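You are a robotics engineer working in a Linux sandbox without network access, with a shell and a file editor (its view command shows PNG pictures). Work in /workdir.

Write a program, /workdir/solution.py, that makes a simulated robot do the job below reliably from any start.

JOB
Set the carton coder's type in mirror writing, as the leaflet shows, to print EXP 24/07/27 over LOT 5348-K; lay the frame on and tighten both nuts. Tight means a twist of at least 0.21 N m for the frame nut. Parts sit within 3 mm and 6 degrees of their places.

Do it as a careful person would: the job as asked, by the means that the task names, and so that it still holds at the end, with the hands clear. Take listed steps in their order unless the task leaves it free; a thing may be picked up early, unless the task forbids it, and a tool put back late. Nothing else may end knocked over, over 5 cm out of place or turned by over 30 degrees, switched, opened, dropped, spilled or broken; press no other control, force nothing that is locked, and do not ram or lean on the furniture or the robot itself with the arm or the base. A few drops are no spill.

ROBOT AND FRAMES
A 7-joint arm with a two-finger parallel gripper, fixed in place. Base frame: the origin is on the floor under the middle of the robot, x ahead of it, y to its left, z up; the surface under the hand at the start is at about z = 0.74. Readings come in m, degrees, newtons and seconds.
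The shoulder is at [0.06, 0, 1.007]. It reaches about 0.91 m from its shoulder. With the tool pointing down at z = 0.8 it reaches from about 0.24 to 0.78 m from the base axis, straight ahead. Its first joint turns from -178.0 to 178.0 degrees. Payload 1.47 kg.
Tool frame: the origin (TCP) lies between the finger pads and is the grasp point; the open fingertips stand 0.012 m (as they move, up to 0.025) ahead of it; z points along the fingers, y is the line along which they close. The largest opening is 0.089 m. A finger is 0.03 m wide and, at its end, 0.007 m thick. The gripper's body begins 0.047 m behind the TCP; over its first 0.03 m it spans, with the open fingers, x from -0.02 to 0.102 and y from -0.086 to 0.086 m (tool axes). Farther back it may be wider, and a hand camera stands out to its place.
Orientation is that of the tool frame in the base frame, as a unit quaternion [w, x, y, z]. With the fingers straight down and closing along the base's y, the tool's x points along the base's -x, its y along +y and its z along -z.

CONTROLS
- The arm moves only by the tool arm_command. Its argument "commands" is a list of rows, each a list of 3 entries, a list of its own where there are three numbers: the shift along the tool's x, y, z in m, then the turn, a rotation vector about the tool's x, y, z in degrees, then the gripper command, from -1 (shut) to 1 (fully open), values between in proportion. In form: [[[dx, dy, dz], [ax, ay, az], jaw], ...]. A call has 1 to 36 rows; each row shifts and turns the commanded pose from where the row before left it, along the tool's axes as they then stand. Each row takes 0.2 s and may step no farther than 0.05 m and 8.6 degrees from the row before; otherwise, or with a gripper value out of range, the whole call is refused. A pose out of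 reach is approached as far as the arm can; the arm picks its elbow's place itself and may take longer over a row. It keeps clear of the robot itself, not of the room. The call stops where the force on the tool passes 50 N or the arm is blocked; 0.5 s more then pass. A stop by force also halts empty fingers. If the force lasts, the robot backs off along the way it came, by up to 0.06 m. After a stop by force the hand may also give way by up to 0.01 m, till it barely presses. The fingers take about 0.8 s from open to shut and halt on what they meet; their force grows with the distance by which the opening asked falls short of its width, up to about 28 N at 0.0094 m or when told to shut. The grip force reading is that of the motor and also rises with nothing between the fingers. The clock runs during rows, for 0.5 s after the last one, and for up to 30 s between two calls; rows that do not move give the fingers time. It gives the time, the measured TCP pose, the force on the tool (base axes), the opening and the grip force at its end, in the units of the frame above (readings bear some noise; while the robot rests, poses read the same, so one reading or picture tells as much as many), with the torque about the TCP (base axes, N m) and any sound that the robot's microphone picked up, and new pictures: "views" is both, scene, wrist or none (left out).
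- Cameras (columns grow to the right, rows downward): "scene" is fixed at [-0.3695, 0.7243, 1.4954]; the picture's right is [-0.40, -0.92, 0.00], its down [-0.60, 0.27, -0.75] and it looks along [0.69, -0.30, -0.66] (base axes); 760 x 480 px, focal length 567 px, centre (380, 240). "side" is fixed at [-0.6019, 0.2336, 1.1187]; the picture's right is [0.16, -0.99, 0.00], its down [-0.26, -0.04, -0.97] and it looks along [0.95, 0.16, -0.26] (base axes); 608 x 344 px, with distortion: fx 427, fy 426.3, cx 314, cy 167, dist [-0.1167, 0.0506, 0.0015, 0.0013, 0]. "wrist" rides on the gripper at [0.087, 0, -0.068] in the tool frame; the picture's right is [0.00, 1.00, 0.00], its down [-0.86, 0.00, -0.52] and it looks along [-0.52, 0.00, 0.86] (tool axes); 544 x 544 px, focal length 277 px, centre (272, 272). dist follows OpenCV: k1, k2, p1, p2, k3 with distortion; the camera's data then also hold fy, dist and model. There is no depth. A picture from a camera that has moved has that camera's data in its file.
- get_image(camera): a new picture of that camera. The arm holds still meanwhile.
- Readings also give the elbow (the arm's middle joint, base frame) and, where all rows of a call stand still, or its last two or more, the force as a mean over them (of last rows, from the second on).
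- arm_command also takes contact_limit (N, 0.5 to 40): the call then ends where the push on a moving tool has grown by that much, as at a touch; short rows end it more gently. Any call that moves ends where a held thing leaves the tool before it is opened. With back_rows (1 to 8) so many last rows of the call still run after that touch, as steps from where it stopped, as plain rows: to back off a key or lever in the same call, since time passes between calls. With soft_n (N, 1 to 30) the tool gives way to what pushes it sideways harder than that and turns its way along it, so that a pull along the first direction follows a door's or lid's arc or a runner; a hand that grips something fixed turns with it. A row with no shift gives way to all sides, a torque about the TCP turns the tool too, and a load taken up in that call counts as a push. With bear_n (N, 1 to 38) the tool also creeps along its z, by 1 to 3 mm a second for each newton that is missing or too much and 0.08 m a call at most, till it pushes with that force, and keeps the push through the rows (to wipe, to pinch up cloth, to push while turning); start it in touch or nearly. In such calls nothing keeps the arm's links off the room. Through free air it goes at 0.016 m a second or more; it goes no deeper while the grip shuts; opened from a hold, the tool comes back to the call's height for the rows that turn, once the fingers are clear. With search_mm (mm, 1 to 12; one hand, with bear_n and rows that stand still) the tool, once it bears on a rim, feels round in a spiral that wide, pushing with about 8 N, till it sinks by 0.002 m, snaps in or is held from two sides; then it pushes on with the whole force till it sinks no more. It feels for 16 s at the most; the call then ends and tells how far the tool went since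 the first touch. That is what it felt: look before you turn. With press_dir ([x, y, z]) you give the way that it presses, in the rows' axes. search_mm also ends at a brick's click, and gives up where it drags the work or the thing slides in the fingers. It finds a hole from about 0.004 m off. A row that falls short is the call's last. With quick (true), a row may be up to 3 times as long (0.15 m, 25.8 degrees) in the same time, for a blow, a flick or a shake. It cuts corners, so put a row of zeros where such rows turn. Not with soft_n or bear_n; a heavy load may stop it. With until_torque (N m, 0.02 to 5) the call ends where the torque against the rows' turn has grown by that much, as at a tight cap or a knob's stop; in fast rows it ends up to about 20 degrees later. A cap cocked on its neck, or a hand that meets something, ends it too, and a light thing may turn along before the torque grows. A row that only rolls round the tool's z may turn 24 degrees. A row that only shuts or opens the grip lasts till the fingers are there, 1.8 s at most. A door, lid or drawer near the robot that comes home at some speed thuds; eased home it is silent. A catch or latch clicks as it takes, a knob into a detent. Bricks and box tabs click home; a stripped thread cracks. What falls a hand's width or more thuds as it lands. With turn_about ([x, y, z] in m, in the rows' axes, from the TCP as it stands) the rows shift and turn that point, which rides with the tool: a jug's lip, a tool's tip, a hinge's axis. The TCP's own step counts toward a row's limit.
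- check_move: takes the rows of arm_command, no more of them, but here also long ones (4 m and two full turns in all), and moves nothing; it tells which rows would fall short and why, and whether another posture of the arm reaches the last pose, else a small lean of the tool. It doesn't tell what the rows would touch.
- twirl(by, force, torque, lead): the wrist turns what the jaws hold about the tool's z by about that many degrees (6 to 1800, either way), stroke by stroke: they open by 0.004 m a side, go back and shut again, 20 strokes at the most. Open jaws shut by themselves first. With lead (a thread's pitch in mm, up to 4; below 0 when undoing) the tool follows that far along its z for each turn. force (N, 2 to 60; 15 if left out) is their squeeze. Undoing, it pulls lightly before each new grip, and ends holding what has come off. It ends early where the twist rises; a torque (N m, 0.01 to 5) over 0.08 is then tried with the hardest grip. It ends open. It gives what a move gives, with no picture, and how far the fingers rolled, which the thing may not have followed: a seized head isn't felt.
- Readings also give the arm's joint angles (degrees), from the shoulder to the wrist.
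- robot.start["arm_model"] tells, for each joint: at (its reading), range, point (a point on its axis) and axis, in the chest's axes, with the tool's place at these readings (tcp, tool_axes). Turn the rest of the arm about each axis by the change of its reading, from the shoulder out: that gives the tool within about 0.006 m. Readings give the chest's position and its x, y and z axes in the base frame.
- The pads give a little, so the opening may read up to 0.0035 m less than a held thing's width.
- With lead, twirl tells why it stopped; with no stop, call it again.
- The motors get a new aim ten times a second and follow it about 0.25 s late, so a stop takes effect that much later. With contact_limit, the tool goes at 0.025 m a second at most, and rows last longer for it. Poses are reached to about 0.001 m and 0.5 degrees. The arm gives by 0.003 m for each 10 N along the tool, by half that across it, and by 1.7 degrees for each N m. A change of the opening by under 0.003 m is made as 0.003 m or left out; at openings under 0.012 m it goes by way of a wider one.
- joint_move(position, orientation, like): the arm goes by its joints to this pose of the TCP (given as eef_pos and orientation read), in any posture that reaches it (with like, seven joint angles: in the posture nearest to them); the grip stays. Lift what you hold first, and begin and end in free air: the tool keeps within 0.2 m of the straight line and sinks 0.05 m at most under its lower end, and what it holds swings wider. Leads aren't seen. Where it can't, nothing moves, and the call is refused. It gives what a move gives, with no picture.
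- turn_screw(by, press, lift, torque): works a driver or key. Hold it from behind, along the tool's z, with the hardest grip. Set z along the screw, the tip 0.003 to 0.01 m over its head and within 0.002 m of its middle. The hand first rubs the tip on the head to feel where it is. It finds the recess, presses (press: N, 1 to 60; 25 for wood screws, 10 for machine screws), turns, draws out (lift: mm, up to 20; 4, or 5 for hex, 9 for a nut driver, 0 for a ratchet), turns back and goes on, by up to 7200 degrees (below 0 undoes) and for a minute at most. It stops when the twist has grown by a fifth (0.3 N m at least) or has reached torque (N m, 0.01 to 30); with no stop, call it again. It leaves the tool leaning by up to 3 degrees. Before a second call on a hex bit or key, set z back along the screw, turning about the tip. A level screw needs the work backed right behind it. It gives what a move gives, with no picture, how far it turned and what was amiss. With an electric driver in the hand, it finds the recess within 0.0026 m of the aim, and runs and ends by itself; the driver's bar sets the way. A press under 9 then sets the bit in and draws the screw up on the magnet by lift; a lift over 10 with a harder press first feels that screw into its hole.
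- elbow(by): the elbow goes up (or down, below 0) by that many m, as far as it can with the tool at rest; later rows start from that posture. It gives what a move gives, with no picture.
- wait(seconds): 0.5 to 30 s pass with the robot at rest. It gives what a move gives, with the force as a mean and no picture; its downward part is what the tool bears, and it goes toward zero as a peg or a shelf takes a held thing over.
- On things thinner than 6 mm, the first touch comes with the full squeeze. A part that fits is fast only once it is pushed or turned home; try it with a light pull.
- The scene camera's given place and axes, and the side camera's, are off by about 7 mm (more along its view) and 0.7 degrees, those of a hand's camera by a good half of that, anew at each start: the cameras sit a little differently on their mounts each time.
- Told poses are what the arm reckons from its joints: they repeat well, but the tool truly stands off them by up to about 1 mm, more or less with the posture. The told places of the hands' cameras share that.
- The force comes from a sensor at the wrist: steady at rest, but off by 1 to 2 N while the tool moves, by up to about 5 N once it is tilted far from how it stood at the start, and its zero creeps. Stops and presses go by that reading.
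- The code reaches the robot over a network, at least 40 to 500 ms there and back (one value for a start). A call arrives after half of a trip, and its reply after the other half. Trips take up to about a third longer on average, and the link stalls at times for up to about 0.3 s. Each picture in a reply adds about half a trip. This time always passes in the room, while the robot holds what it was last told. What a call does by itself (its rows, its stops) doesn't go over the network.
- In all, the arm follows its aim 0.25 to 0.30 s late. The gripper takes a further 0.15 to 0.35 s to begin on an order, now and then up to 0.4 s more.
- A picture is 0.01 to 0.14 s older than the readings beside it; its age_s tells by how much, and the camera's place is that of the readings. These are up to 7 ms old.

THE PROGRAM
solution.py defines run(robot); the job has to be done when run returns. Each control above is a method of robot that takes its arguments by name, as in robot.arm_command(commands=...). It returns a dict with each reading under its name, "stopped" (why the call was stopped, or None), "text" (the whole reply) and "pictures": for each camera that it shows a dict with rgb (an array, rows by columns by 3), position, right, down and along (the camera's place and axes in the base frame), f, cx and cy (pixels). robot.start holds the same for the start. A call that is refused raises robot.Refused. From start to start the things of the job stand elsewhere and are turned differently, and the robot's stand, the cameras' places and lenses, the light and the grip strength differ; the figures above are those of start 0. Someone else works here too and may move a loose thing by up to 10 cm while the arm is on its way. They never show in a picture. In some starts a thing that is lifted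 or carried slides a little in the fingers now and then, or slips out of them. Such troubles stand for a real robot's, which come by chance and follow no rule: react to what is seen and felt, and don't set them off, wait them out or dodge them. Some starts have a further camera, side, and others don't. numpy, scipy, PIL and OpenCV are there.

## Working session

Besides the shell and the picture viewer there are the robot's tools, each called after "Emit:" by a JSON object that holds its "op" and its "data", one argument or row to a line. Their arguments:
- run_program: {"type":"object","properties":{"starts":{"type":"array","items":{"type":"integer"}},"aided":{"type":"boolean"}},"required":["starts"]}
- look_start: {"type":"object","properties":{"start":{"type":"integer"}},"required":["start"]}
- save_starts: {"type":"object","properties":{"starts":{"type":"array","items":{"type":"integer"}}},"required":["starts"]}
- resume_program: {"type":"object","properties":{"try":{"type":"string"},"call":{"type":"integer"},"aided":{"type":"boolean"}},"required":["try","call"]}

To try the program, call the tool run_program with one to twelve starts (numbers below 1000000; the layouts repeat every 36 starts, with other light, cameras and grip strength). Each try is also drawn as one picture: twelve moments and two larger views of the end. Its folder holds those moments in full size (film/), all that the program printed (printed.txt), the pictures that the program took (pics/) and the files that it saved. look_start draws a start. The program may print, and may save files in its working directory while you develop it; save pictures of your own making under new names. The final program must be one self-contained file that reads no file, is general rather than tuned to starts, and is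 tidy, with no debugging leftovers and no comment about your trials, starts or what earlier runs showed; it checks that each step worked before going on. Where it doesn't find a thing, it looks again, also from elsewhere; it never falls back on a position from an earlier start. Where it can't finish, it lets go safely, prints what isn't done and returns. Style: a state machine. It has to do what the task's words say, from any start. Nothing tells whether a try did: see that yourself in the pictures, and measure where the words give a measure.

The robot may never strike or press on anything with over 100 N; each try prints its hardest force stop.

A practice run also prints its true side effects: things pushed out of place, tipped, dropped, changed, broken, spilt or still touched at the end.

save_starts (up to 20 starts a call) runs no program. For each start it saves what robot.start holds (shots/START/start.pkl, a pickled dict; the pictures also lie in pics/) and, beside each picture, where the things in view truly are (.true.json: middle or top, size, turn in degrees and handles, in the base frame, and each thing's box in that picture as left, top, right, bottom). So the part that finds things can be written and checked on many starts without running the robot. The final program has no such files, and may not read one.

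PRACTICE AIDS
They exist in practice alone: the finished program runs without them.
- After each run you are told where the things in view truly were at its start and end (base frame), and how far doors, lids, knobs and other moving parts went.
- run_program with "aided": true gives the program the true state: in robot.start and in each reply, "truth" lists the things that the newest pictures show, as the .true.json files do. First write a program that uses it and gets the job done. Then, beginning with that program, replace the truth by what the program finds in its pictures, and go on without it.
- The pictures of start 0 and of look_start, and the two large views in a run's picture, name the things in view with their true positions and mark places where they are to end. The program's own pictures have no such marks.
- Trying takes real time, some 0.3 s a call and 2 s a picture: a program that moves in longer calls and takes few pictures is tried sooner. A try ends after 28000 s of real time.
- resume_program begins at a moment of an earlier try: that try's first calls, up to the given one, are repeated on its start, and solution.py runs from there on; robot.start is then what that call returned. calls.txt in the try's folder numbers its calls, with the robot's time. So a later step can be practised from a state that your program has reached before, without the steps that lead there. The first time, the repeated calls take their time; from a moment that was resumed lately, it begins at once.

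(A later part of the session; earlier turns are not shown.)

```bash
cd /workdir && cat src/1_base.py src/2_picture.py
```

```text
"""Sets the carton coder's type in mirror writing, lays the frame on and tightens both nuts.

The program is a state machine (class Job). All parts are found in the pictures of the wrist
camera, which is first calibrated on the type holder. Lengths are in m and angles in degrees;
a pose is a 4 x 4 matrix in the base frame.
"""
from copy import copy
from dataclasses import dataclass, replace
from functools import cache, partial
from itertools import islice, product

import cv2
import numpy as np
from scipy.optimize import least_squares
from scipy.spatial.transform import Rotation

# --------------------------------------------------------------------------------------------
# The robot and the parts

BENCH_Z = 0.74
SHOULDER = np.array([0.06, 0.0, 1.007])
ARM_LENGTH = (0.155, 0.622)  # from the shoulder to the wrist, folded and stretched, less a reserve
HAND_LENGTH = 0.247         # from the wrist to the TCP, along the tool ...
HAND_OFFSET = 0.076         # ... and across it
CAMERA_IN_TOOL = np.array([0.087, 0.0, -0.068])
FULL_OPENING = 0.089
FINGER_HALF_WIDTH = 0.015
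MOST_LEAN = 51.0             # beyond this the wrist comes too near to the bench
RELEASE_ROOM = 0.012         # how far the fingers open to let go
HOVER = 0.05                 # how far over a grip the hand stops to look
TRAVEL_Z = 0.85              # the TCP's height between places

# The holder's frame lies in the middle of its top: x along the rows, y towards the EXP row.
HOLDER_HEIGHT = 0.020
HOLDER_HALF = (0.155, 0.052)
POCKET_PITCH = 0.019
POCKET_DEPTH = 0.008
ROW_Y = 0.030
STUD_X = 0.135
STUD_HEIGHT = 0.017

# A block's frame lies in the middle of its face, x along the line of print.
BLOCK_HEIGHT = 0.032
BLOCK_DEPTH = 0.018
GLYPH_HEIGHT = 0.0005
FOOT_DEPTH = 0.026
FOOT_HEIGHT = 0.0077
NARROW, WIDE = 0.0152, 0.034
TRAY_FLOOR = 0.004

FRAME_THICKNESS = 0.006
WINDOW_HALF = (0.0963, 0.010)
HANDLE_HALF = (0.035, 0.0035)
HANDLE_HEIGHT = 0.013
FRAME_HOLE = 0.004

NUT_RADIUS = 0.0135
NUT_HEIGHT = 0.016
NUT_BORE = 0.00325
THREAD_PITCH = 1.0          # mm
TIGHTENING_TWIST = 0.3      # N m; tight means 0.21

# The two lines, each set from right to left, as seen from above.
LINES = ((ROW_Y, ("EXP", "2", "4", "/", "0", "7", "/", "2", "7")),
         (-ROW_Y, ("LOT", "5", "3", "4", "8", "-", "K", "blank")))

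UP = np.array([0.0, 0.0, 1.0])


def block_width(label):
    return WIDE if len(label) > 1 else NARROW


def pockets():
    """(label, x, y) of every pocket, in the order of setting."""
    result = []
    for y, labels in LINES:
        right = 5 * POCKET_PITCH
        for label in labels:
            span = POCKET_PITCH * (2 if block_width(label) == WIDE else 1)
            result.append((label, right - span / 2, y))
            right -= span
    return result


def tip_reach(opening):
    """How far the fingertips stand ahead of the TCP at this opening."""
    return float(np.interp(opening, (0.0, 0.018, 0.027, 0.044, 0.062, 0.075, 0.089),
                           (0.024, 0.0248, 0.0246, 0.0235, 0.0205, 0.0169, 0.012)))


# --------------------------------------------------------------------------------------------
# Geometry

def wrap(angle):
    return (angle + 180.0) % 360.0 - 180.0


def turn(vector):
    """The rotation matrix of a rotation vector."""
    return Rotation.from_rotvec(vector, degrees=True).as_matrix()


def turn_vector(matrix):
    return Rotation.from_matrix(matrix[:3, :3]).as_rotvec(degrees=True)


def pose_of(position=(0.0, 0.0, 0.0), axes=np.eye(3)):
    pose = np.eye(4)
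    pose[:3, :3], pose[:3, 3] = axes, position
    return pose


def level_pose(x, y, z, yaw=0.0):
    return pose_of((x, y, z), turn((0.0, 0.0, yaw)))


def shifted(pose, shift):
    """The pose moved along the base's axes."""
    return pose_of(pose[:3, 3] + shift, pose[:3, :3])


def inverse(pose):
    return pose_of(-pose[:3, :3].T @ pose[:3, 3], pose[:3, :3].T)


def apply(pose, points):
    return np.asarray(points, float) @ pose[:3, :3].T + pose[:3, 3]


def yaw_of(pose):
    return float(np.degrees(np.arctan2(pose[1, 0], pose[0, 0])))


def direction(yaw):
    return np.array([np.cos(np.radians(yaw)), np.sin(np.radians(yaw)), 0.0])


def azimuth(point):
    """The direction in which the shoulder sees a point."""
    return float(np.degrees(np.arctan2(point[1] - SHOULDER[1], point[0] - SHOULDER[0])))


def radius(point):
    return float(np.hypot(point[0] - SHOULDER[0], point[1] - SHOULDER[1]))


def apart(a, b):
    """The level distance between two poses."""
    return float(np.linalg.norm(a[:2, 3] - b[:2, 3]))


def along_ray(eye, point, z):
    """Where the ray from the eye through the point is at the height z."""
    return eye + (point - eye) * (z - eye[2]) / (point[2] - eye[2])


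def tool_axes(heading, lean=0.0):
    """The tool pointing down with its x along the heading, then leaned to point that way."""
    return turn((0.0, 0.0, heading)) @ np.diag([1.0, -1.0, -1.0]) @ turn((0.0, lean, 0.0))


def split_axes(axes):
    """Splits the tool's axes into a heading and the rotation vector that tilts it from plumb."""
    hinge = np.cross(-UP, axes[:3, 2])
    size = np.linalg.norm(hinge)
    tilt = hinge / size * np.degrees(np.arctan2(size, -axes[2, 2])) if size > 1e-9 else np.zeros(3)
    return yaw_of(turn(-tilt) @ axes[:3, :3]), tilt


def within_reach(tool):
    """Whether the arm is long enough for this pose, and neither folded up nor wound up."""
    along = tool[:3, 2]
    wrist = tool[:3, 3] - HAND_LENGTH * along - SHOULDER
    across = np.linalg.norm(wrist - (wrist @ along) * along)
    length = np.hypot(across - HAND_OFFSET, wrist @ along)
    winding = wrap(split_axes(tool)[0] - azimuth(wrist + SHOULDER))
    return ARM_LENGTH[0] < length < ARM_LENGTH[1] and np.hypot(*wrist[:2]) > 0.2 and abs(winding) < 150.0


def box_corners(low, high):
    return np.array([(x, y, z) for x in (low[0], high[0]) for y in (low[1], high[1])
                     for z in (low[2], high[2])])


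# --------------------------------------------------------------------------------------------
# Pictures

BENCH_COLOUR = np.array([0.82, 1.0, 0.85], np.float32)


@dataclass(eq=False)
class Part:
    """A loose thing of the job; its pose lies in the middle of its top."""
    label: str
    pose: np.ndarray
    trust: float

    @property
    def upright(self):
        return self.pose[2, 2] > 0.9999


def green(picture):
    return (picture.red < -0.1) & (picture.blue < -0.08)


def camera_pose(shot):
    left, _, right = np.linalg.svd(np.column_stack([shot["right"], shot["down"], shot["along"]]))
    return pose_of(shot["position"], left @ right)


def bench_tint(rgb):
    """The colour of the green bench in a picture, or None where too little of it shows."""
    smooth = cv2.blur(rgb, (5, 5))[::4, ::4] + 1.0
    red, green, blue = np.moveaxis(np.log(smooth), 2, 0)
    bench = (green - (red + blue) / 2 > 0.12) & (green - red > 0.1) & (smooth[..., 1] > 40)
    return np.median(smooth[bench], axis=0) if bench.mean() > 0.03 else None


class Picture:
    """A picture with its camera, its colours balanced so that the bench always looks alike."""

    def __init__(self, shot, tint=None):
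        rgb = np.asarray(shot["rgb"], np.float32)
        own = bench_tint(rgb)
        self.tint = next(t for t in (own, tint, BENCH_COLOUR * rgb.mean()) if t is not None)
        self.rgb = (rgb * (BENCH_COLOUR / self.tint)).astype(np.float32)
        self.grey = self.rgb.mean(axis=2)
        logs = np.log(cv2.GaussianBlur(self.rgb, (0, 0), 1.0) + 0.01)
        self.bright = np.exp(logs[..., 1])
        self.red = logs[..., 0] - logs[..., 1]
        self.blue = logs[..., 2] - logs[..., 1]
        self.clear = np.ones(self.grey.shape, np.float32)
        self.focal = np.array([shot["f"], shot.get("fy", shot["f"])])
        self.centre = np.array([shot["cx"], shot["cy"]]) - 0.5
        self.distortion = np.asarray(shot.get("dist", np.zeros(5)), float)
        self.told = camera_pose(shot)
        self.masks = {}

    @property
    def camera(self):
        return self.told

    def project(self, points, camera=None):
        local = apply(inverse(self.camera if camera is None else camera), points)
        flat = np.clip(local[..., :2] / np.maximum(local[..., 2:], 1e-3), -3.0, 3.0)
        if self.distortion.any():
            k1, k2, p1, p2, k3 = self.distortion[:5]
            x, y = flat[..., 0], flat[..., 1]
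            square = x * x + y * y
            bend = np.minimum(square, 2.0)
            scale = 1 + bend * (k1 + bend * (k2 + bend * k3))
            flat = np.stack([x * scale + 2 * p1 * x * y + p2 * (square + 2 * x * x),
                             y * scale + 2 * p2 * x * y + p1 * (square + 2 * y * y)], axis=-1)
        return flat * self.focal + self.centre

    @staticmethod
    def sample(image, pixels):
        return cv2.remap(image, np.asarray(pixels, np.float32), None, cv2.INTER_LINEAR)

    def shows(self, points):
        """For each point, whether it lies in the picture and not behind the hand."""
        return self.sample(self.clear, self.project(np.atleast_2d(points))[None])[0] > 0.99

    def mask(self, test):
        """Where the picture passes a test of colour."""
        if test not in self.masks:
            self.masks[test] = test(self).astype(np.float32)
        return self.masks[test]

    def painted(self, test):
        """The same view with a mask in place of the colours."""
        other = copy(self)
        other.rgb = np.dstack([cv2.GaussianBlur(self.mask(test), (0, 0), 1.2)] * 3)
        return other

    def without(self, solids):
        """The same view with whatever these convex sets of points cover left out."""
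        other = copy(self)
        other.clear = self.clear.copy()
        for solid in solids:
            cv2.fillConvexPoly(other.clear, cv2.convexHull(np.int32(self.project(solid).round())), 0.0)
        return other

    def favours(self, pose):
        """How good this view of a place is: 1 from close above, less from afar or aslant."""
        ray = self.camera[:3, 3] - pose[:3, 3]
        return float(0.12 * ray[2] / (ray @ ray))

    def blobs(self, mask, height, inner, outer):
        """The points at this height where a spot of the mask, of a size between the radii, stands alone."""
        step, eye = 0.002, self.camera[:3, 3]
        extent = min(1.1 * (eye[2] - height), 0.35)
        plane = pose_of((eye[0], eye[1], height))
        view = self.sample((mask - 0.2) * self.clear, self.top_view(plane, (extent + outer,) * 2, step))
        ring = np.linalg.norm(grid((outer + 0.008,) * 2, step), axis=-1)
        kernel = contrast(1.0 * (ring <= inner), 1.0 * (abs(ring - outer) <= 0.008))
        score = cv2.GaussianBlur(cv2.filter2D(view, -1, kernel.astype(np.float32)), (0, 0), 2.0)
        return [apply(plane, (x, y, 0.0)) for x, y, _, _ in peaks(score, step, 0.35, 0.012)
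                if np.hypot(x, y) < extent]

    def top_view(self, plane, half, step):
        """The pixels that show a grid on the plane's xy; rows run along y, columns along x."""
        return self.project(apply(plane, grid(half, step)))


class WristPicture(Picture):
    """A picture of the hand's camera; its place follows from the tool's and from the mount."""

    def __init__(self, reading, mount, tint=None):
        super().__init__(reading["pictures"]["wrist"], tint)
        self.mount = mount
        self.tool = pose_of(reading["eef_pos"], self.told[:3, :3] @ mount.told[:3, :3].T)
        self.opening = reading["width"]
        clear = self.without([apply(self.tool, part) for part in hand_parts(self.opening)]).clear
        self.clear = cv2.erode(clear, np.ones((5, 5)), borderValue=0.0)

    @property
    def camera(self):
        return self.tool @ self.mount.pose


class Mount:
    """Where the wrist camera sits on the tool: as told, and as calibrated."""

    def __init__(self, reading):
        w, x, y, z = reading["orientation"]
        axes = Rotation.from_quat([x, y, z, w]).as_matrix()
        seen = camera_pose(reading["pictures"]["wrist"])
        self.told = pose_of(CAMERA_IN_TOOL, axes.T @ seen[:3, :3])
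        self.pose = self.told.copy()


def hand_parts(opening):
    """Convex sets of points that enclose the hand, in the tool's frame."""
    half, tip = opening / 2, tip_reach(opening)
    parts = [box_corners((-0.03, -0.06, -0.11), (0.038, 0.06, -0.0495))]
    for side in (-1.0, 1.0):
        finger = box_corners((-0.015, half, tip - 0.042), (0.015, half + 0.009, tip))
        link = np.vstack([box_corners((-0.016, half + 0.002, tip - 0.06), (0.016, half + 0.016, tip - 0.022)),
                          box_corners((-0.02, half + 0.004, tip - 0.065), (0.02, half + 0.024, tip - 0.042))])
        lever = np.vstack([link[8:], box_corners((-0.02, 0.012, -0.08), (0.02, 0.075, -0.06))])
        parts += [part * (1.0, side, 1.0) for part in (finger, link, lever)]
    return parts


def grid(half, step):
    """The points of a level grid round the origin, with an odd count each way."""
    xs, ys = (np.arange(-round(h / step), round(h / step) + 1) * step for h in half)
    x, y = np.meshgrid(xs, ys)
    return np.stack([x, y, np.zeros_like(x)], axis=-1)


def in_rectangle(points, half, soft, middle=(0.0, 0.0)):
    """1 inside the rectangle and 0 outside, with an edge of that width."""
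    depth = np.minimum(half[0] - abs(points[..., 0] - middle[0]), half[1] - abs(points[..., 1] - middle[1]))
    return np.clip(depth / soft + 0.5, 0.0, 1.0)


def match_turned(view, step, pattern, extent, yaws):
    """Slides a pattern, given as weights by place, over a top view at each yaw.

    Returns the best score at each place of the view and the yaw that gives it.
    """
    points = grid((extent, extent), step)
    best, best_yaw = np.full(view.shape, -np.inf, np.float32), np.zeros(view.shape, np.float32)
    for yaw in yaws:
        kernel = pattern(points @ turn((0.0, 0.0, yaw))).astype(np.float32)
        score = cv2.filter2D(view, -1, kernel, borderType=cv2.BORDER_CONSTANT)
        best_yaw[score > best] = yaw
        best = np.maximum(best, score)
    return best, best_yaw


def peaks(score, step, floor, spacing):
    """(x, y, row, column) of the local maxima of a score map, the best first."""
    size = 2 * round(spacing / step) + 1
    rows, columns = np.nonzero((score >= cv2.dilate(score, np.ones((size, size)))) & (score > floor))
    order = np.argsort(-score[rows, columns])
    return [((c - score.shape[1] // 2) * step, (r - score.shape[0] // 2) * step, r, c)
            for r, c in zip(rows[order], columns[order])]


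def contrast(inside, around):
    """Weights that give the mean over one area less the mean over another."""
    return inside / inside.sum() - around / around.sum()


def silhouette(solids, pose, plane, picture, half, step):
    """The silhouette of convex sets of points, in a top view of the plane."""
    eye = apply(inverse(plane), picture.camera[:3, 3])
    count = round(half / step)
    image = np.zeros((2 * count + 1,) * 2, np.uint8)
    for solid in solids:
        corners = apply(inverse(plane) @ pose, solid)
        flat = eye[:2] + (corners[:, :2] - eye[:2]) * eye[2] / (eye[2] - corners[:, 2:])
        cv2.fillConvexPoly(image, cv2.convexHull(((flat / step + count) * 16).astype(np.int32)), 1, shift=4)
    return image


def match_shape(picture, mask, solids, poses, slack):
    """Slides a small part's silhouette at each pose over the mask; gives the best pose and its score."""
    step, half = 0.001, 0.046
    plane = pose_of(apply(poses[0], solids[0].mean(axis=0)))
    view = picture.sample((mask - 0.5) * picture.clear, picture.top_view(plane, (half + slack,) * 2, step))
    options = []
    for pose in poses:
        inside = silhouette(solids, pose, plane, picture, half, step)
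        around = cv2.dilate(inside, np.ones((11, 11))) - inside
        core = cv2.erode(inside, np.ones((11, 11)))
        kernel = contrast(inside - 0.7 * core, around).astype(np.float32)
        _, score, _, (column, row) = cv2.minMaxLoc(cv2.matchTemplate(view, kernel, cv2.TM_CCORR))
        options.append((shifted(pose, (column * step - slack, row * step - slack, 0.0)), score))
    return max(options, key=lambda option: option[1])


# --------------------------------------------------------------------------------------------
# Fitting a part's edges to pictures

COLOUR, DARKER, BRIGHTER, CREST = range(4)      # what an edge looks like, going outward


@dataclass
class Edges:
    """Points on a part's edges, in its own frame."""
    points: np.ndarray
    along: np.ndarray
    outward: np.ndarray
    kind: np.ndarray

    @staticmethod
    def line(start, end, outward, kind=COLOUR, spacing=0.003):
        start, end = np.asarray(start, float), np.asarray(end, float)
        length = np.linalg.norm(end - start)
        count = max(2, round(length / spacing))
        points = start + np.outer((np.arange(count) + 0.5) / count, end - start)
        return Edges(points, np.tile((end - start) / length, (count, 1)),
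                     np.tile(np.asarray(outward, float), (count, 1)), np.full(count, kind))

    @staticmethod
    def circle(middle, size, kind=COLOUR, count=36):
        outward = np.array([direction(360.0 * i / count) for i in range(count)])
        return Edges(middle + size * outward, np.cross(UP, outward), outward, np.full(count, kind))

    @staticmethod
    def join(parts):
        return Edges(*(np.concatenate([getattr(p, name) for p in parts])
                       for name in ("points", "along", "outward", "kind")))

    def select(self, keep):
        return Edges(self.points[keep], self.along[keep], self.outward[keep], self.kind[keep])


def trace(picture, pose, edges, reach):
    """Looks across each edge point, up to reach pixels, for where the edge is in the picture.

    Returns the points that were found, their pixels, the edges' normals and weights.
    """
    pixels = picture.project(apply(pose, edges.points))
    along = picture.project(apply(pose, edges.points + 1e-4 * edges.along)) - pixels
    along /= np.linalg.norm(along, axis=1, keepdims=True) + 1e-12
    normal = along[:, ::-1] * (1.0, -1.0)
    outward = picture.project(apply(pose, edges.points + 1e-4 * edges.outward)) - pixels
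    normal *= np.where((normal * outward).sum(axis=1) < 0, -1.0, 1.0)[:, None]

    offsets = np.arange(-reach - 2.5, reach + 2.51, 0.5)
    line = pixels[:, None] + offsets[None, :, None] * normal[:, None]
    profile = np.mean([picture.sample(picture.rgb, line + s * along[:, None]) for s in (-2, -1, 0, 1, 2)], axis=0)
    step = profile[:, 6:-2] - profile[:, 2:-6]
    grey = profile.mean(axis=2)
    crest = grey[:, 4:-4] - np.maximum(grey[:, :-8], grey[:, 8:]) / 2 - (grey[:, :-8] + grey[:, 8:]) / 4
    strength = np.choose(edges.kind[:, None], [np.linalg.norm(step, axis=2) / np.sqrt(3),
                                               -step.mean(axis=2), step.mean(axis=2), crest])
    offsets = offsets[4:-4]
    middle = strength[:, 1:-1]
    is_peak = (middle >= strength[:, :-2]) & (middle >= strength[:, 2:])
    best = 1 + np.argmax(middle * is_peak * np.exp(-0.5 * (offsets[1:-1] / reach) ** 2), axis=1)
    rows = np.arange(len(best))
    before, top, after = (strength[rows, best + k] for k in (-1, 0, 1))
    offset = offsets[best] + np.clip(0.25 * (before - after) / np.minimum(before + after - 2 * top, -1e-9), -0.3, 0.3)
    found = is_peak[rows, best - 1] & (top > 0.035) & (picture.sample(picture.clear, line).min(axis=1) > 0.99)
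    return (edges.points[found], (pixels + offset[:, None] * normal)[found], normal[found],
            np.sqrt(np.minimum(top[found] / 0.12, 1.0)))


def nudged(pose, change):
    """The pose moved (mm) and turned (degrees) in its own axes."""
    return pose @ pose_of(change[:3] * 1e-3, turn(change[3:]))


@dataclass
class Fit:
    pose: np.ndarray
    share: float        # of the edge points in view, those that lie on an edge in the picture
    count: int


def fit_edges(pictures, model, pose, freedom, reaches=(4.0, 2.5, 1.5), mount=None):
    """Moves a part's pose until its edges lie on those in the pictures.

    model(pose, picture) gives the edges to look for. freedom is how far off the pose may be in
    its own axes (mm and degrees; 0 holds an axis fixed). With a mount, that is fitted as well.
    """
    spread = np.array(list(freedom) + ([5.0] * 3 + [0.5] * 3 if mount else [0.0] * 6))
    free = spread > 0
    change, traces, edges = np.zeros(12), [], []

    def misses(values):
        change[free] = values
        part = nudged(pose, change[:6])
        if mount:
            mount.pose = nudged(mount.told, change[6:])
        return np.concatenate([((p.project(apply(part, points)) - pixels) * normal).sum(axis=1)
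                               for p, (points, pixels, normal, _) in zip(pictures, traces)])

    def costs(values, weights, scale):
        miss = misses(values)
        return np.append(weights * np.sign(miss) * scale * np.sqrt(np.log1p((miss / scale) ** 2)),
                         values / spread[free])

    for reach in reaches:
        part = nudged(pose, change[:6])
        edges = [model(part, p) for p in pictures]
        edges = [e.select(p.shows(apply(part, e.points))) if len(e.points) else e for e, p in zip(edges, pictures)]
        pictures, edges = ([x for x, e in zip(items, edges) if len(e.points)] for items in (pictures, edges))
        traces = [trace(p, part, e, reach) for p, e in zip(pictures, edges)]
        if sum(len(t[0]) for t in traces) < 6:
            return Fit(pose, 0.0, 0)
        weights = np.concatenate([t[3] for t in traces])
        solution = least_squares(costs, change[free], args=(weights, reach / 3), method="lm",
                                 xtol=1e-4, ftol=1e-5, max_nfev=150)
        change[free] = solution.x
    count = int((abs(misses(change[free])) < 0.8).sum())
    return Fit(nudged(pose, change[:6]), count / sum(len(e.points) for e in edges), count)
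```

```bash
cd /workdir && cat src/3_holder.py src/4_blocks.py src/5_parts.py
```

```text
# --------------------------------------------------------------------------------------------
# The holder

def holder_blue(picture):
    blue = (picture.blue - picture.red > 0.12) & (picture.blue > -0.02) & (picture.bright < 1.0)
    return cv2.medianBlur(blue.astype(np.uint8), 5)


def spot_holder(picture, around, extent, step):
    """The dark blue holder's rough pose, but for a half turn, and how well it matches."""
    plane = pose_of((around[0], around[1], BENCH_Z + HOLDER_HEIGHT))
    pixels = picture.top_view(plane, (extent, extent), step)
    view = picture.sample((picture.mask(holder_blue) - 0.4) * picture.clear, pixels)

    def pattern(points):
        inside = in_rectangle(points, HOLDER_HALF, step)
        return contrast(inside, in_rectangle(points, np.add(HOLDER_HALF, 0.02), step) - inside)

    score, yaw = match_turned(view, step, pattern, 0.19, np.arange(0.0, 180.0, 800 * step))
    x, y, row, column = peaks(score, step, -np.inf, 0.05)[0]
    return plane @ level_pose(x, y, 0.0, yaw[row, column]), float(score[row, column])


def divider(x, y):
    return Edges.line((x, y - 0.011, 0), (x, y + 0.011, 0), (1, 0, 0), CREST)


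def holder_edges(pose, picture):
    """The edges of the holder's top that can be told apart from this side."""
    eye = apply(inverse(pose), picture.camera[:3, 3])
    hx, hy = HOLDER_HALF
    rim, inner = [], []
    for s in (-1, 1):
        rim += [Edges.line((-hx + 0.004, s * hy, 0), (hx - 0.004, s * hy, 0), (0, s, 0), BRIGHTER, 0.004),
                Edges.line((s * hx, -hy + 0.004, 0), (s * hx, hy - 0.004, 0), (s, 0, 0), BRIGHTER)]
        inner += [Edges.line((-0.092, s * 0.0157, 0), (0.092, s * 0.0157, 0), (0, s, 0), DARKER, 0.004),
                  Edges.line((-0.092, s * 0.0443, 0), (0.092, s * 0.0443, 0), (0, -s, 0), DARKER, 0.004)]
        inner += [Edges.line((e * 0.0945, s * 0.018, 0), (e * 0.0945, s * 0.042, 0), (-e, 0, 0), DARKER)
                  for e in (-1, 1)]
    rim = Edges.join(rim)
    facing = ((eye - rim.points) * rim.outward).sum(axis=1) / eye[2]
    rim.kind[facing > 0] = DARKER
    crests = Edges.join([divider(i * POCKET_PITCH, y) for y, first in ((ROW_Y, -4), (-ROW_Y, -3))
                         for i in range(first, 4)])
    return Edges.join([rim.select((facing < 0) | (facing > 0.2)), Edges.join(inner),
                       crests.select(abs(crests.points[:, 0] - eye[0]) < 0.4 * eye[2])])


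def holder_outline(pose, picture):
    """The holder's silhouette: its top's edge, or its foot's on the sides that face the camera."""
    eye = apply(inverse(pose), picture.camera[:3, 3])
    hx, hy = HOLDER_HALF
    sides = []
    for s in (-1, 1):
        z = -0.016 if s * eye[1] > hy else 0.0
        sides.append(Edges.line((-hx + 0.03, s * hy, z), (hx - 0.03, s * hy, z), (0, s, 0), DARKER, 0.006))
        z = -0.016 if s * eye[0] > hx else 0.0
        sides.append(Edges.line((s * hx, -hy + 0.02, z), (s * hx, hy - 0.02, z), (s, 0, 0), DARKER, 0.002))
    return Edges.join(sides)


def right_way_round(pose, pictures):
    """The holder's pose with y towards the row that has only one wide pocket."""
    def ribbed(candidate):
        plane = candidate @ pose_of((-4 * POCKET_PITCH, ROW_Y, -0.002))
        total = 0.0
        for picture in pictures:
            pixels = picture.top_view(plane, (0.005, 0.009), 0.0005)
            if picture.sample(picture.clear, pixels).min() > 0.99:
                total += abs(np.diff(picture.sample(picture.grey, pixels).mean(axis=0), 2)).sum()
        return total
    return max((pose, pose @ level_pose(0, 0, 0, 180)), key=ribbed)


# --------------------------------------------------------------------------------------------
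# The type blocks

# The outlines of the mirrored glyphs, as seen on a block's face, in tenths of a millimetre.
GLYPHS = {
    "0": "-4,-40 3,-40 11,-33 18,-8 16,23 3,41 -10,36 -18,11 -16,-23 | -1,-62 -17,-57 -32,-41 "
         "-39,-19 -40,13 -36,32 -27,49 -12,60 5,62 18,57 33,39 39,20 40,-15 28,-48 16,-58",
    "2": "-39,-61 -38,-44 -10,-42 -4,-37 -29,7 -31,32 -27,44 -16,56 -2,62 17,62 31,56 38,48 37,28 "
         "18,40 4,41 -6,33 -9,15 1,-7 39,-60 32,-63",
    "3": "3,-64 -16,-58 -30,-42 -33,-19 -25,7 -31,32 -29,42 -19,56 -3,63 15,64 30,57 31,40 4,41 "
         "-5,36 -7,23 -1,16 13,11 14,-4 -7,-16 -10,-30 3,-41 32,-34 35,-49 26,-60",
    "4": "-13,-62 -30,-59 -31,-28 -43,-19 -43,-5 -31,6 -31,57 -25,65 -12,58 43,-12 40,-22 -3,-23 "
         "-8,-29 -8,-57",
    "5": "28,-59 10,-63 -6,-61 -20,-55 -33,-39 -36,-19 -30,0 -19,11 2,18 6,24 3,41 -30,46 -31,56 "
         "-26,63 27,61 28,0 -4,-7 -11,-16 -12,-27 -5,-37 4,-41 36,-34 37,-52",
    "6": "-9,-38 7,-38 14,-30 14,-19 5,-13 -8,-15 -15,-27 | 7,-64 -8,-64 -22,-58 -32,-48 -38,-33 "
         "-38,-19 -31,-3 -21,7 2,17 -22,45 -12,62 7,50 26,28 36,7 40,-14 37,-37 30,-50",
    "7": "30,-55 21,-59 12,-57 -38,58 -37,65 38,66 42,63 40,45 3,44 -2,40 32,-44",
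    "8": "-5,15 4,16 12,26 11,33 4,40 -6,40 -13,33 -12,21 | -3,-40 8,-38 15,-29 12,-17 3,-11 "
         "-7,-12 -16,-22 -15,-32 | -2,-63 -22,-57 -38,-40 -41,-23 -31,4 -38,17 -39,30 -34,46 "
         "-26,55 -9,63 3,64 23,57 36,40 38,22 30,0 39,-14 41,-28 38,-40 29,-52 16,-60",
    "A": "0,-7 11,-1 10,9 4,16 -2,16 -8,7 -7,-2 | -45,-63 -51,-57 -5,62 5,63 22,25 51,-60 47,-63 "
         "35,-60 26,-36 18,-28 -14,-27 -22,-33 -33,-60",
    "K": "-46,-63 -44,-55 10,2 -35,60 -31,63 -11,61 20,28 28,24 33,61 40,64 53,62 56,44 54,-63 "
         "35,-61 32,-24 27,-18 -20,-62",
    "/": "40,-63 28,-61 -40,53 -40,65 -31,65 -24,59 43,-57",
    "-": "-25,-8 -23,11 20,12 25,8 25,-8 21,-11",
    "EXP": "-116,12 -104,9 -95,13 -93,31 -97,40 -110,41 -122,34 -125,24 | -55,-62 -11,-1 -16,13 "
           "-50,53 -50,62 -26,61 3,25 11,26 41,62 67,61 27,9 25,-2 71,-57 81,-44 123,-42 128,-29 "
           "128,-18 123,-11 85,-10 80,-6 83,10 123,12 127,16 126,39 120,43 81,43 76,60 97,64 145,63 "
           "151,59 151,-56 148,-62 48,-64 9,-21 -2,-28 -31,-63 | -72,-63 -91,-61 -93,-18 -99,-11 "
           "-128,-7 -146,9 -147,39 -130,58 -110,63 -74,63 -69,58 -69,-60",
    "LOT": "10,-42 25,-40 38,-33 48,-19 52,9 45,27 32,39 18,44 6,43 -10,35 -22,18 -25,4 -23,-13 "
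           "-16,-27 -3,-38 | 88,-60 83,-51 86,-43 120,-41 130,-34 132,59 145,62 150,57 150,-55 "
           "144,-60 | -107,-60 -112,-52 -113,37 -121,43 -146,44 -148,57 -144,61 -60,60 -57,56 -60,44 "
           "-85,43 -93,36 -93,-53 -96,-59 | 24,-61 -1,-59 -17,-52 -31,-40 -43,-14 -43,15 -34,39 "
           "-15,56 6,63 35,59 53,48 71,14 70,-18 61,-38 41,-56",
}
SYMMETRIC = ("0", "/", "-", "blank")


def block_boxes(width):
    """The body and the foot of a block, each as its lowest and its highest corner."""
    return np.array([[(-width / 2, -BLOCK_DEPTH / 2, -BLOCK_HEIGHT), (width / 2, BLOCK_DEPTH / 2, 0.0)],
                     [(-width / 2, -FOOT_DEPTH / 2, -BLOCK_HEIGHT),
                      (width / 2, FOOT_DEPTH / 2, FOOT_HEIGHT - BLOCK_HEIGHT)]])


def block_solids(width):
    return [box_corners(low, high) for low, high in block_boxes(width)]


def hidden(points, eye, boxes):
    """For each point, whether one of the boxes lies between it and the eye."""
    ray = eye - points
    ray = np.where(abs(ray) < 1e-9, 1e-9, ray)
    result = np.zeros(len(points), bool)
    for low, high in boxes:
        a, b = (low - points) / ray, (high - points) / ray
        result |= np.maximum(np.minimum(a, b).max(axis=1), 0.0) < np.maximum(a, b).min(axis=1)
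    return result


@cache
def block_wire(width):
    """All the edges of a block, with the normals of the two faces that meet at each."""
    body, foot, step = BLOCK_DEPTH / 2, FOOT_DEPTH / 2, FOOT_HEIGHT - BLOCK_HEIGHT
    side = [(body, 0.0), (body, step), (foot, step), (foot, -BLOCK_HEIGHT)]
    corners = np.array([(0.0, y, z) for y, z in side] + [(0.0, -y, z) for y, z in side[::-1]])
    x = np.array([1.0, 0.0, 0.0])
    runs = np.roll(corners, -1, axis=0) - corners
    normals = np.cross(x, runs / np.linalg.norm(runs, axis=1, keepdims=True))
    lines, others = [], []
    for i, corner in enumerate(corners):
        for end in (-x, x):
            start = corner + end * width / 2
            lines.append(Edges.line(start, start + runs[i], normals[i], spacing=0.0017))
            others.append(end)
        if abs(corner[1]) > body or corner[2] == 0.0:
            lines.append(Edges.line(corner - x * width / 2, corner + x * width / 2, normals[i], spacing=0.0017))
            others.append(normals[i - 1])
    return Edges.join(lines), np.concatenate([[n] * len(e.points) for n, e in zip(others, lines)])


def block_edges(width, pose, picture, outline=False):
    """The block's edges that show from this camera, or only those of its silhouette."""
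    edges, other = block_wire(width)
    eye = apply(inverse(pose), picture.camera[:3, 3])
    first, second = (((eye - edges.points) * n).sum(axis=1) > 0 for n in (edges.outward, other))
    keep = first != second if outline else first | second
    outward = np.where((first & ~second)[:, None], other, edges.outward)
    keep &= ~hidden(edges.points + 2e-4 * (edges.outward + other), eye, block_boxes(width))
    if outline:
        keep &= ~hidden(eye + 3 * (edges.points + 1e-3 * outward - eye), eye, block_boxes(width))
    return Edges(edges.points, edges.along, outward, np.full(len(keep), DARKER if outline else COLOUR)).select(keep)


def face_edges(pose, picture):
    """The rim of the blank's face."""
    edges = block_edges(WIDE, pose, picture)
    return edges.select(edges.points[:, 2] > -1e-6)


def cream(picture):
    """Where the picture has the blocks' colour, the glyphs filled in."""
    yellow = (picture.red - picture.blue > 0.11) & (picture.bright > 0.28)
    white = (picture.red > -0.08) & (picture.blue - picture.red < 0.07) & (picture.bright > 0.7)
    mask = cv2.medianBlur((yellow | white).astype(np.uint8), 3)
    closed = cv2.morphologyEx(mask, cv2.MORPH_CLOSE, np.ones((3, 3)))
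    _, gaps, stats, _ = cv2.connectedComponentsWithStats(1 - closed, connectivity=4)
    return np.maximum(closed, (stats[:, cv2.CC_STAT_AREA] < 1500)[gaps])


@cache
def glyph_pattern(label, blur):
    """The inner part of a block's face at 0.5 mm, blurred by that many tenths of a millimetre."""
    columns, rows = round(block_width(label) / 2 / 0.0005) - 2, 16
    middle = np.array([5 * columns + 2, 5 * rows + 2])
    image = np.ones(2 * middle[::-1] + 1, np.float32)
    cv2.fillPoly(image, [np.array([pair.split(",") for pair in outline.split()], np.int32) + middle
                         for outline in GLYPHS[label].split("|")], 0.0)
    return cv2.GaussianBlur(image, (0, 0), blur)[2::5, 2::5].copy()


def face_pixels(picture, pose, width):
    return picture.top_view(pose @ pose_of(UP * GLYPH_HEIGHT), (width / 2, BLOCK_DEPTH / 2), 0.0005)


def glyph_match(picture, pose, label):
    """How well the face of a block at this pose matches a glyph, within a millimetre."""
    face = picture.sample(picture.grey, face_pixels(picture, pose, block_width(label)))
    blur = int(np.clip(np.linalg.norm(picture.camera[:3, 3] - pose[:3, 3]) / picture.focal[0] * 8e3, 3, 9))
    return float(cv2.matchTemplate(face, glyph_pattern(label, blur), cv2.TM_CCOEFF_NORMED).max())


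def read_face(picture, pose, width, upright):
    """The block's label, its pose with the glyph upright, and how sure the reading is.

    Where both ways round match alike, the one nearer to the yaw 'upright' is taken.
    """
    pixels = face_pixels(picture, pose, width)
    if picture.sample(picture.clear, pixels[3:-3, 3:-3]).min() < 0.99:
        return None, pose, 0.0
    ways = sorted((pose, pose @ level_pose(0, 0, 0, 180)), key=lambda way: abs(wrap(yaw_of(way) - upright)))
    dark, light = np.percentile(picture.sample(picture.grey, pixels[4:-4, 4:-4]), (2, 80))
    if dark > 0.72 * light:
        tinge = np.median(picture.sample(picture.red - picture.blue, pixels))
        return ("blank", ways[0], 0.85) if width == WIDE and tinge < 0.3 and light > 0.5 else (None, pose, 0.0)
    options = []
    for label in (label for label in GLYPHS if block_width(label) == width):
        first, second = (glyph_match(picture, way, label) for way in ways)
        turned = label not in SYMMETRIC and second > first + 0.04
        options.append((label, ways[int(turned)], max(first, second)))
    return max(options, key=lambda option: option[2])


def fit_block(picture, pose, width, upright, slack=0.010, spins=(-10, 0, 10)):
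    """The standing block of that width near this pose, or None."""
    mask = picture.mask(cream)
    pose, match = match_shape(picture, mask, block_solids(width), [pose @ level_pose(0, 0, 0, a) for a in spins], slack)
    if match < 0.45:
        return None
    fit = fit_edges([picture], partial(block_edges, width), pose, (2, 2, 0, 0, 0, 6), (3.0, 2.0, 1.5))
    label, pose, sure = read_face(picture, fit.pose, width, upright)
    if label is None or sure < 0.72 or fit.share < (0.6 if label == "blank" else 0.45):
        return None
    return Part(label, pose, picture.favours(pose) * min(sure, fit.share + 0.2))


def find_blocks(picture, floor, upright):
    """All standing blocks in a picture; floor(picture, point) gives the height to stand on."""
    found = []
    for point in picture.blobs(picture.mask(cream), BENCH_Z + 0.02, 0.008, 0.032):
        z = floor(picture, point) + BLOCK_HEIGHT
        place = along_ray(picture.camera[:3, 3], point, z - BLOCK_HEIGHT / 2)
        poses = [level_pose(place[0], place[1], z, yaw) for yaw in range(0, 180, 12)]
        options = [(*match_shape(picture, picture.mask(cream), block_solids(width), poses, 0.012), width)
                   for width in (NARROW, WIDE)]
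        for pose, _, width in sorted(options, key=lambda option: -option[1]):
            block = fit_block(picture, pose, width, upright, 0.003, (-8, -4, 0, 4, 8))
            if block:
                found.append(block)
                break
    return found


# --------------------------------------------------------------------------------------------
# The nuts and the frame

def nut_edges(pose, picture):
    """The rim of the nut's top, its foot where that shows, and the rim of its bore."""
    eye = apply(inverse(pose), picture.camera[:3, 3])
    rim = Edges.circle(np.zeros(3), NUT_RADIUS, COLOUR, 48)
    rim.kind[rim.outward @ eye > NUT_RADIUS + 0.2 * eye[2]] = DARKER
    rim = rim.select(abs(rim.outward @ eye - NUT_RADIUS - 0.1 * eye[2]) > 0.1 * eye[2])
    return Edges.join([rim, Edges.circle(np.zeros(3), NUT_BORE, BRIGHTER, 16)])


def bores(picture, plane, extent):
    """The points of the plane where a black spot lies in the middle of an even, dark grey disc."""
    step = 0.001
    pixels = picture.top_view(plane, (extent, extent), step)
    size = np.linalg.norm(grid((0.011, 0.011), step), axis=-1)
    spot, disc = (np.float32(area / area.sum()) for area in (size < 0.0023, abs(size - 0.0083) < 0.0028))
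    view = picture.sample(picture.grey, pixels)
    mean = cv2.filter2D(view, -1, disc) + 1e-3
    spread = np.sqrt(abs(cv2.filter2D(view ** 2, -1, disc) - mean ** 2))
    tinge = cv2.filter2D(picture.sample(abs(picture.red) + abs(picture.blue) + 1 - picture.clear, pixels), -1, disc)
    score = 1 - (cv2.filter2D(view, -1, spot) + 2 * spread) / mean
    score[(mean < 0.12) | (mean > 0.85) | (tinge > 0.25)] = 0.0
    return [apply(plane, (x, y, 0.0)) for x, y, _, _ in peaks(score, step, 0.25, 0.008)]


def find_nuts(picture, floor, around=None):
    """The nuts that lie flat in a picture, or only those close around a point."""
    eye = picture.camera[:3, 3]
    plane = pose_of((eye[0], eye[1], BENCH_Z + NUT_HEIGHT) if around is None else around)
    found = []
    for point in bores(picture, plane, min(1.1 * (eye[2] - BENCH_Z), 0.3) if around is None else 0.03):
        z = floor(picture, point) + NUT_HEIGHT
        fit = fit_edges([picture], nut_edges, pose_of(along_ray(eye, point, z)), (3, 3, 0, 0, 0, 0), (3.0, 2.0))
        if fit.share > 0.6 and fit.count > 24:
            found.append(Part("nut", fit.pose, picture.favours(fit.pose) * fit.share))
    return found


def steel(picture):
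    return (picture.red > -0.09) & (abs(picture.red - picture.blue) < 0.14) & (picture.bright > 0.55)


def frame_edges(pose, picture):
    """The edges of the frame's top: its rim, its windows and its holes."""
    lines = []
    for (hx, hy), y, sense in ((HOLDER_HALF, 0.0, 1), (WINDOW_HALF, ROW_Y, -1), (WINDOW_HALF, -ROW_Y, -1)):
        for s in (-1, 1):
            lines += [Edges.line((-hx + 0.003, y + s * hy, 0), (hx - 0.003, y + s * hy, 0), (0, s * sense, 0), spacing=0.005),
                      Edges.line((s * hx, y - hy + 0.002, 0), (s * hx, y + hy - 0.002, 0), (s * sense, 0, 0), spacing=0.002)]
    for s in (-1, 1):
        hole = Edges.circle(np.array([s * STUD_X, 0.0, 0.0]), FRAME_HOLE, count=8)
        hole.outward *= -1
        lines.append(hole)
    edges = Edges.join(lines)
    handle = [((-HANDLE_HALF[0], -HANDLE_HALF[1], 0.0), (*HANDLE_HALF, HANDLE_HEIGHT))]
    return edges.select(~hidden(edges.points, apply(inverse(pose), picture.camera[:3, 3]), handle))


def frame_outline(pose, picture):
    edges = frame_edges(pose, picture)
    edges.kind[:] = DARKER
    return edges


def fit_frame(picture, pose):
    """The frame that lies level near this pose, or None."""
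    rough = fit_edges([picture.painted(steel)], frame_outline, pose, (8, 8, 0, 0, 0, 4), (10.0, 5.0, 3.0))
    fit = fit_edges([picture], frame_edges, rough.pose, (3, 3, 0.5, 0, 0, 2), (3.0, 2.0, 1.5))
    if fit.share < 0.7 or fit.count < 120:
        return None
    return Part("frame", fit.pose, picture.favours(fit.pose) * fit.share * min(fit.count / 300, 1.0))


def find_frame(picture, upright):
    """The frame, if it lies on the bench in this picture, with its yaw near to 'upright'."""
    step, eye = 0.004, picture.camera[:3, 3]
    plane = pose_of((eye[0], eye[1], BENCH_Z + FRAME_THICKNESS))
    view = picture.sample((picture.mask(steel) - 0.5) * picture.clear, picture.top_view(plane, (0.4, 0.4), step))

    def pattern(points):
        plate = in_rectangle(points, HOLDER_HALF, step)
        windows = sum(in_rectangle(points, WINDOW_HALF, step, (0.0, y)) for y in (ROW_Y, -ROW_Y))
        return contrast(plate - windows, in_rectangle(points, np.add(HOLDER_HALF, 0.01), step) - plate + windows)

    score, yaw = match_turned(view, step, pattern, 0.18, upright + np.arange(-90.0, 90.0, 3.0))
    for x, y, row, column in peaks(score, step, 0.45, 0.05)[:1]:
        return fit_frame(picture, plane @ level_pose(x, y, 0.0, yaw[row, column]))
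    return None


# --------------------------------------------------------------------------------------------
# A part in the hand or in its seat

def held_edges(label, pose, picture):
    """The edges of a block or nut that show in the gap between the fingers."""
    if label == "nut":
        eye = apply(inverse(pose), picture.camera[:3, 3])
        foot = Edges.circle(-UP * NUT_HEIGHT, NUT_RADIUS, COLOUR, 72)
        rim = Edges.circle(np.zeros(3), NUT_RADIUS, COLOUR, 72)
        edges = Edges.join([foot.select(foot.outward @ eye > NUT_RADIUS), rim.select(rim.outward @ eye < 0)])
    else:
        edges = block_edges(block_width(label), pose, picture)
    return edges.select(abs(apply(inverse(picture.tool) @ pose, edges.points)[:, 1]) < picture.opening / 2 - 0.002)


def fit_held(picture, label, pose):
    """The pose of the part in hand, which may have slid down from the one given."""
    if label == "frame":
        starts = [pose @ pose_of(-UP * drop, turn((tilt, 0, 0))) for drop in (0.0, 0.003) for tilt in (0, -5, 5)]
        fits = [fit_edges([picture], frame_edges, start, (0.5, 1.5, 3, 5, 0.5, 0.5), (5.0, 3.0, 1.5)) for start in starts]
    else:
        view = copy(picture)
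        view.clear = np.ones_like(picture.clear)
        fits = [fit_edges([view], partial(held_edges, label), shifted(pose, -UP * drop), (0.15, 0.15, 1.5, 0, 0, 0), (2.0, 1.5))
                for drop in np.arange(0.0, 0.009, 0.0015)]
    if label in GLYPHS:
        for fit in fits:
            fit.share = (fit.share + 2 * glyph_match(picture, fit.pose, label)) / 3
    return max(fits, key=lambda fit: fit.share - 20 * np.linalg.norm(fit.pose[:3, 3] - pose[:3, 3]))


def sits_in(picture, label, seat):
    """Whether a picture shows the part sitting in this seat."""
    if label in GLYPHS:
        log("sits", glyph_match(picture, seat, label), label)
        return picture.shows(seat[:3, 3])[0] and glyph_match(picture, seat, label) > 0.72
    model = {"nut": nut_edges, "frame": frame_edges}.get(label, face_edges)
    fit = fit_edges([picture], model, seat, (1, 1, 0, 0, 0, 0.3), (3.0, 2.0, 1.5))
    log("sits", fit.share, label, apart(fit.pose, seat))
    if label == "blank" and read_face(picture, seat, WIDE, 0.0)[0] != label:
        return False
    return fit.share > 0.45 and apart(fit.pose, seat) < 0.002
```

```bash
cd /workdir && cat src/5_tumbled.py src/6_arm.py
```

```text
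# --------------------------------------------------------------------------------------------
# Blocks and nuts that have fallen

def part_solids(label):
    """The convex sets of points that make up a part, in its own frame."""
    if label == "nut":
        rim = Edges.circle(np.zeros(3), NUT_RADIUS, count=24).points
        return [np.vstack([rim, rim - UP * NUT_HEIGHT])]
    return [box_corners(low, high) for low, high in part_boxes(label)]


def underside(part):
    """The height of a part's lowest point."""
    return apply(part.pose, np.vstack(part_solids(part.label)))[:, 2].min()


def resting(label, tilt):
    """The pose of a part that is tilted by this rotation vector and touches the floor at the origin."""
    pose = pose_of(axes=turn(tilt))
    x, y, _ = apply(pose, -UP * part_height(label) / 2)
    return shifted(pose, (-x, -y, -underside(Part(label, pose, 0.0))))


def lying_tilts(label):
    """The ways in which a part can lie on its side."""
    flank = 90 + np.degrees(np.arctan2((FOOT_DEPTH - BLOCK_DEPTH) / 2, BLOCK_HEIGHT - FOOT_HEIGHT))
    return [(0.0, 90.0, 0.0)] if label == "nut" else [(0.0, 90.0, 0.0), (flank, 0.0, 0.0)]


def dark_grey(picture):
    return cv2.medianBlur(np.uint8((picture.bright < 0.55) & ~green(picture)), 3)


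def nut_outline(pose, picture):
    """The silhouette of a nut that lies in any way."""
    points = part_solids("nut")[0]
    hull = points[cv2.convexHull(np.float32(picture.project(apply(pose, points))), returnPoints=False)[:, 0]]
    return Edges.join([Edges.line(a, b, (a + b + UP * NUT_HEIGHT) / 2, COLOUR)
                       for a, b in zip(hull, np.roll(hull, -1, axis=0))])


def fit_fallen(pictures, label, pose, freedom):
    model = nut_outline if label == "nut" else partial(block_edges, block_width(label))
    return fit_edges(pictures, model, pose, freedom, (6.0, 3.0, 2.0, 1.5))


def fallen_poses(picture, label, point, floor):
    """For each way of resting on that floor, the pose near the point that suits the picture best, with its score."""
    mask = picture.mask(dark_grey if label == "nut" else cream)
    x, y, _ = along_ray(picture.camera[:3, 3], point, floor + 0.012)
    tilts = lying_tilts(label) + ([] if label == "nut" else [(180.0, 0.0, 0.0), (0.0, 0.0, 0.0)])
    lies = [resting(label, tilt) for tilt in tilts]
    return [match_shape(picture, mask, part_solids(label),
                        [level_pose(x, y, floor, yaw) @ lie for yaw in range(first, first + 180, 10)], 0.012)
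            for lie in lies for first in (0, 180)]


def spot_fallen(picture, label, floor):
    """The points where the picture may show such a part fallen over, the likeliest first."""
    spots = []
    for point in picture.blobs(picture.mask(dark_grey if label == "nut" else cream), BENCH_Z + 0.02, 0.008, 0.032):
        pose, score = max(fallen_poses(picture, label, point, floor(picture, point)), key=lambda option: option[1])
        log("spot", pose, score)
        if score > 0.5:
            spots.append((apply(pose, -UP * part_height(label) / 2), score))
    return [point for point, _ in sorted(spots, key=lambda spot: -spot[1])]


def find_fallen(pictures, label, point, floors):
    """The part near the point, in whatever pose several views agree on, or None."""
    starts = [option for floor in floors for option in fallen_poses(pictures[0], label, point, floor)]
    top = max(score for _, score in starts)
    freedom = (3, 3, 3, 8, 8, 0 if label == "nut" else 8)
    fits = [(fit_fallen(pictures, label, pose, freedom), score) for pose, score in starts if score > top - 0.25]
    fit, _ = max(fits, key=lambda option: option[0].share + 0.3 * option[1])
    log("fallen", fit.pose, fit.share, fit.count, [(round(f.share, 2), round(s, 2)) for f, s in fits])
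    return Part(label, fit.pose, 0.0) if fit.share > 0.5 and fit.count > 60 else None


# --------------------------------------------------------------------------------------------
# The arm

def jaw_for(opening):
    return float(np.clip(2 * opening / FULL_OPENING - 1, -1.0, 1.0))


class Arm:
    """Moves the tool through poses, and keeps the last reading and the pose last commanded."""

    MAX_ROWS = 36

    def __init__(self, robot):
        self.robot = robot
        self.mount = Mount(robot.start)
        self.jaw = 1.0
        self.tint = None
        self.slipped_at = None      # where a held part left the fingers
        self.note(robot.start, resting=True)

    def note(self, reading, resting=False):
        w, x, y, z = reading["orientation"]
        self.reading = reading
        self.pose = pose_of(reading["eef_pos"], Rotation.from_quat([x, y, z, w]).as_matrix())
        if "left the tool" in (reading.get("stopped") or ""):
            self.slipped_at = self.pose
        if resting:
            self.aim = self.pose.copy()

    @property
    def opening(self):
        return self.reading["width"]

    @property
    def holding(self):
        return self.jaw == -1.0 and self.opening > 0.006 and self.slipped_at is None

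    def way(self, start, goal, winding, pace):
        """Poses from start to goal, turning the way that the last joint has room for."""
        (first, first_tilt), (last, last_tilt) = split_axes(start), split_axes(goal)
        swing = wrap(last - first)
        expected = winding + wrap(azimuth(goal[:3, 3]) - azimuth(start[:3, 3])) - swing
        if abs(swing) > 20 and abs(expected) > 180:
            swing += 360 * np.sign(expected)
            expected = wrap(expected)
        shift = goal[:3, 3] - start[:3, 3]
        angle = np.hypot(swing, np.linalg.norm(last_tilt - first_tilt))
        count = int(np.ceil(max(np.linalg.norm(shift) / pace, angle / 7.0, 1.0)))
        keep_off = min(radius(start[:3, 3]), radius(goal[:3, 3]), 0.3)
        poses = []
        for t in np.arange(1, count + 1) / count:
            place = start[:3, 3] + t * shift
            place += direction(azimuth(place)) * max(keep_off - radius(place), 0.0)
            poses.append(pose_of(place, turn(first_tilt + t * (last_tilt - first_tilt)) @ tool_axes(first + t * swing)))
        return poses, expected

    def move(self, *goals, pace=0.036, opening=None, touch=None, rest=0, views=None):
        """Goes through the poses; with touch (N) it stops at a touch. True if it wasn't stopped."""
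        if opening is not None:
            self.jaw = jaw_for(opening)
        poses, winding = [self.aim], self.reading["joint angles"][6]
        for goal in goals:
            leg, winding = self.way(poses[-1], goal, winding, pace)
            poses += leg
        poses += [poses[-1]] * rest
        steps = [inverse(a) @ b for a, b in zip(poses, poses[1:])]
        rows = [[step[:3, 3].tolist(), turn_vector(step).tolist(), self.jaw] for step in steps]
        for first in range(0, len(rows), self.MAX_ROWS):
            last = min(first + self.MAX_ROWS, len(rows))
            options = {"contact_limit": touch} if touch else {}
            if views and last == len(rows):
                options["views"] = views
            self.note(self.robot.arm_command(commands=rows[first:last], **options))
            short = "out of reach" in self.reading["text"]
            if self.reading["stopped"] or short:
                light = touch and not short
                self.aim = self.nearest_on(poses[first:last + 1]) if light else self.pose.copy()
                return False
            self.aim = poses[last]
        return True

    def nearest_on(self, poses):
        """The pose on the way through these poses that lies nearest to the tool."""
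        options = []
        for a, b in zip(poses, poses[1:]):
            leg = b[:3, 3] - a[:3, 3]
            part = np.clip((self.pose[:3, 3] - a[:3, 3]) @ leg / max(leg @ leg, 1e-12), 0.0, 1.0)
            options.append(shifted(a, part * leg) @ pose_of(axes=turn(part * turn_vector(inverse(a) @ b))))
        return min(options, key=lambda pose: np.linalg.norm(pose[:3, 3] - self.pose[:3, 3]))

    def look(self, *goals, **options):
        """Goes through the poses, comes to rest and takes a picture."""
        self.move(*goals, rest=2, views="wrist", **options)
        if "wrist" not in self.reading["pictures"]:
            self.move(rest=2, views="wrist")
        miss = inverse(self.aim) @ self.pose
        if abs(miss[:3, 3]).max() > 0.0009 or abs(turn_vector(miss)).max() > 0.45:
            self.aim = self.aim @ pose_of(0.7 * miss[:3, 3], turn(0.7 * turn_vector(miss)))
        picture = WristPicture(self.reading, self.mount, self.tint)
        self.tint = picture.tint
        return picture

    def route(self, goal, height):
        """The poses that lead to the goal by way of this height."""
        height = max(height, goal[2, 3])
        rise = [shifted(self.aim, UP * (height - self.aim[2, 3]))] if self.aim[2, 3] < height - 0.005 else []
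        over = [shifted(goal, UP * (height - goal[2, 3]))] if goal[2, 3] < height - 0.005 else []
        return rise + over + [goal]

    def raise_by(self, rise, **options):
        return self.move(shifted(self.aim, UP * rise), **options)

    def settle(self, goal, point=(0.0, 0.0, 0.0)):
        """Corrects by the readings where a point of the tool is; the arm follows its aim only to a millimetre."""
        for tolerance in (0.0004, 0.0005, 0.0006, 0.0007):
            miss = apply(goal, point) - apply(self.pose, point)
            if np.linalg.norm(miss[:2]) < tolerance:
                break
            self.move(shifted(self.aim, 0.8 * miss * (1.0, 1.0, 0.0)), rest=1)

    def set_opening(self, opening):
        """Opens or shuts the fingers and waits for them."""
        self.move(opening=opening, rest=1)
        self.slipped_at = None

    def feel_in(self, force):
        """Presses down and feels round in a spiral until the part in hand sinks into its place."""
        self.note(self.robot.arm_command(commands=[[[0.0] * 3, [0.0] * 3, self.jaw]] * 5, bear_n=force, search_mm=3,
                                         press_dir=(-UP @ self.pose[:3, :3]).tolist()), resting=True)

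    def screw(self):
        """Screws on what the fingers are round, for up to a minute. True if it stood fast against the full twist."""
        self.note(self.robot.twirl(by=1800, force=15, torque=TIGHTENING_TWIST, lead=THREAD_PITCH), resting=True)
        self.jaw = jaw_for(self.opening)
        return "torque asked for" in (self.reading["stopped"] or "") and abs(self.reading["fingers rolled"]) < 8

    def jump(self, goal):
        """Goes by the joints to a pose in free air, in an upright posture."""
        bearing = azimuth(goal[:3, 3])
        x, y, z, w = Rotation.from_matrix(goal[:3, :3]).as_quat()
        like = [bearing, 10.0, 0.0, 100.0, 0.0, 70.0, wrap(bearing - split_axes(goal)[0])]
        try:
            self.note(self.robot.joint_move(position=goal[:3, 3].tolist(), like=like,
                                            orientation=[float(v) for v in (w, x, y, z)]), resting=True)
        except self.robot.Refused:
            return self.move(goal)
        if not self.reading["stopped"]:
            self.aim = goal.copy()
        return not self.reading["stopped"]
```

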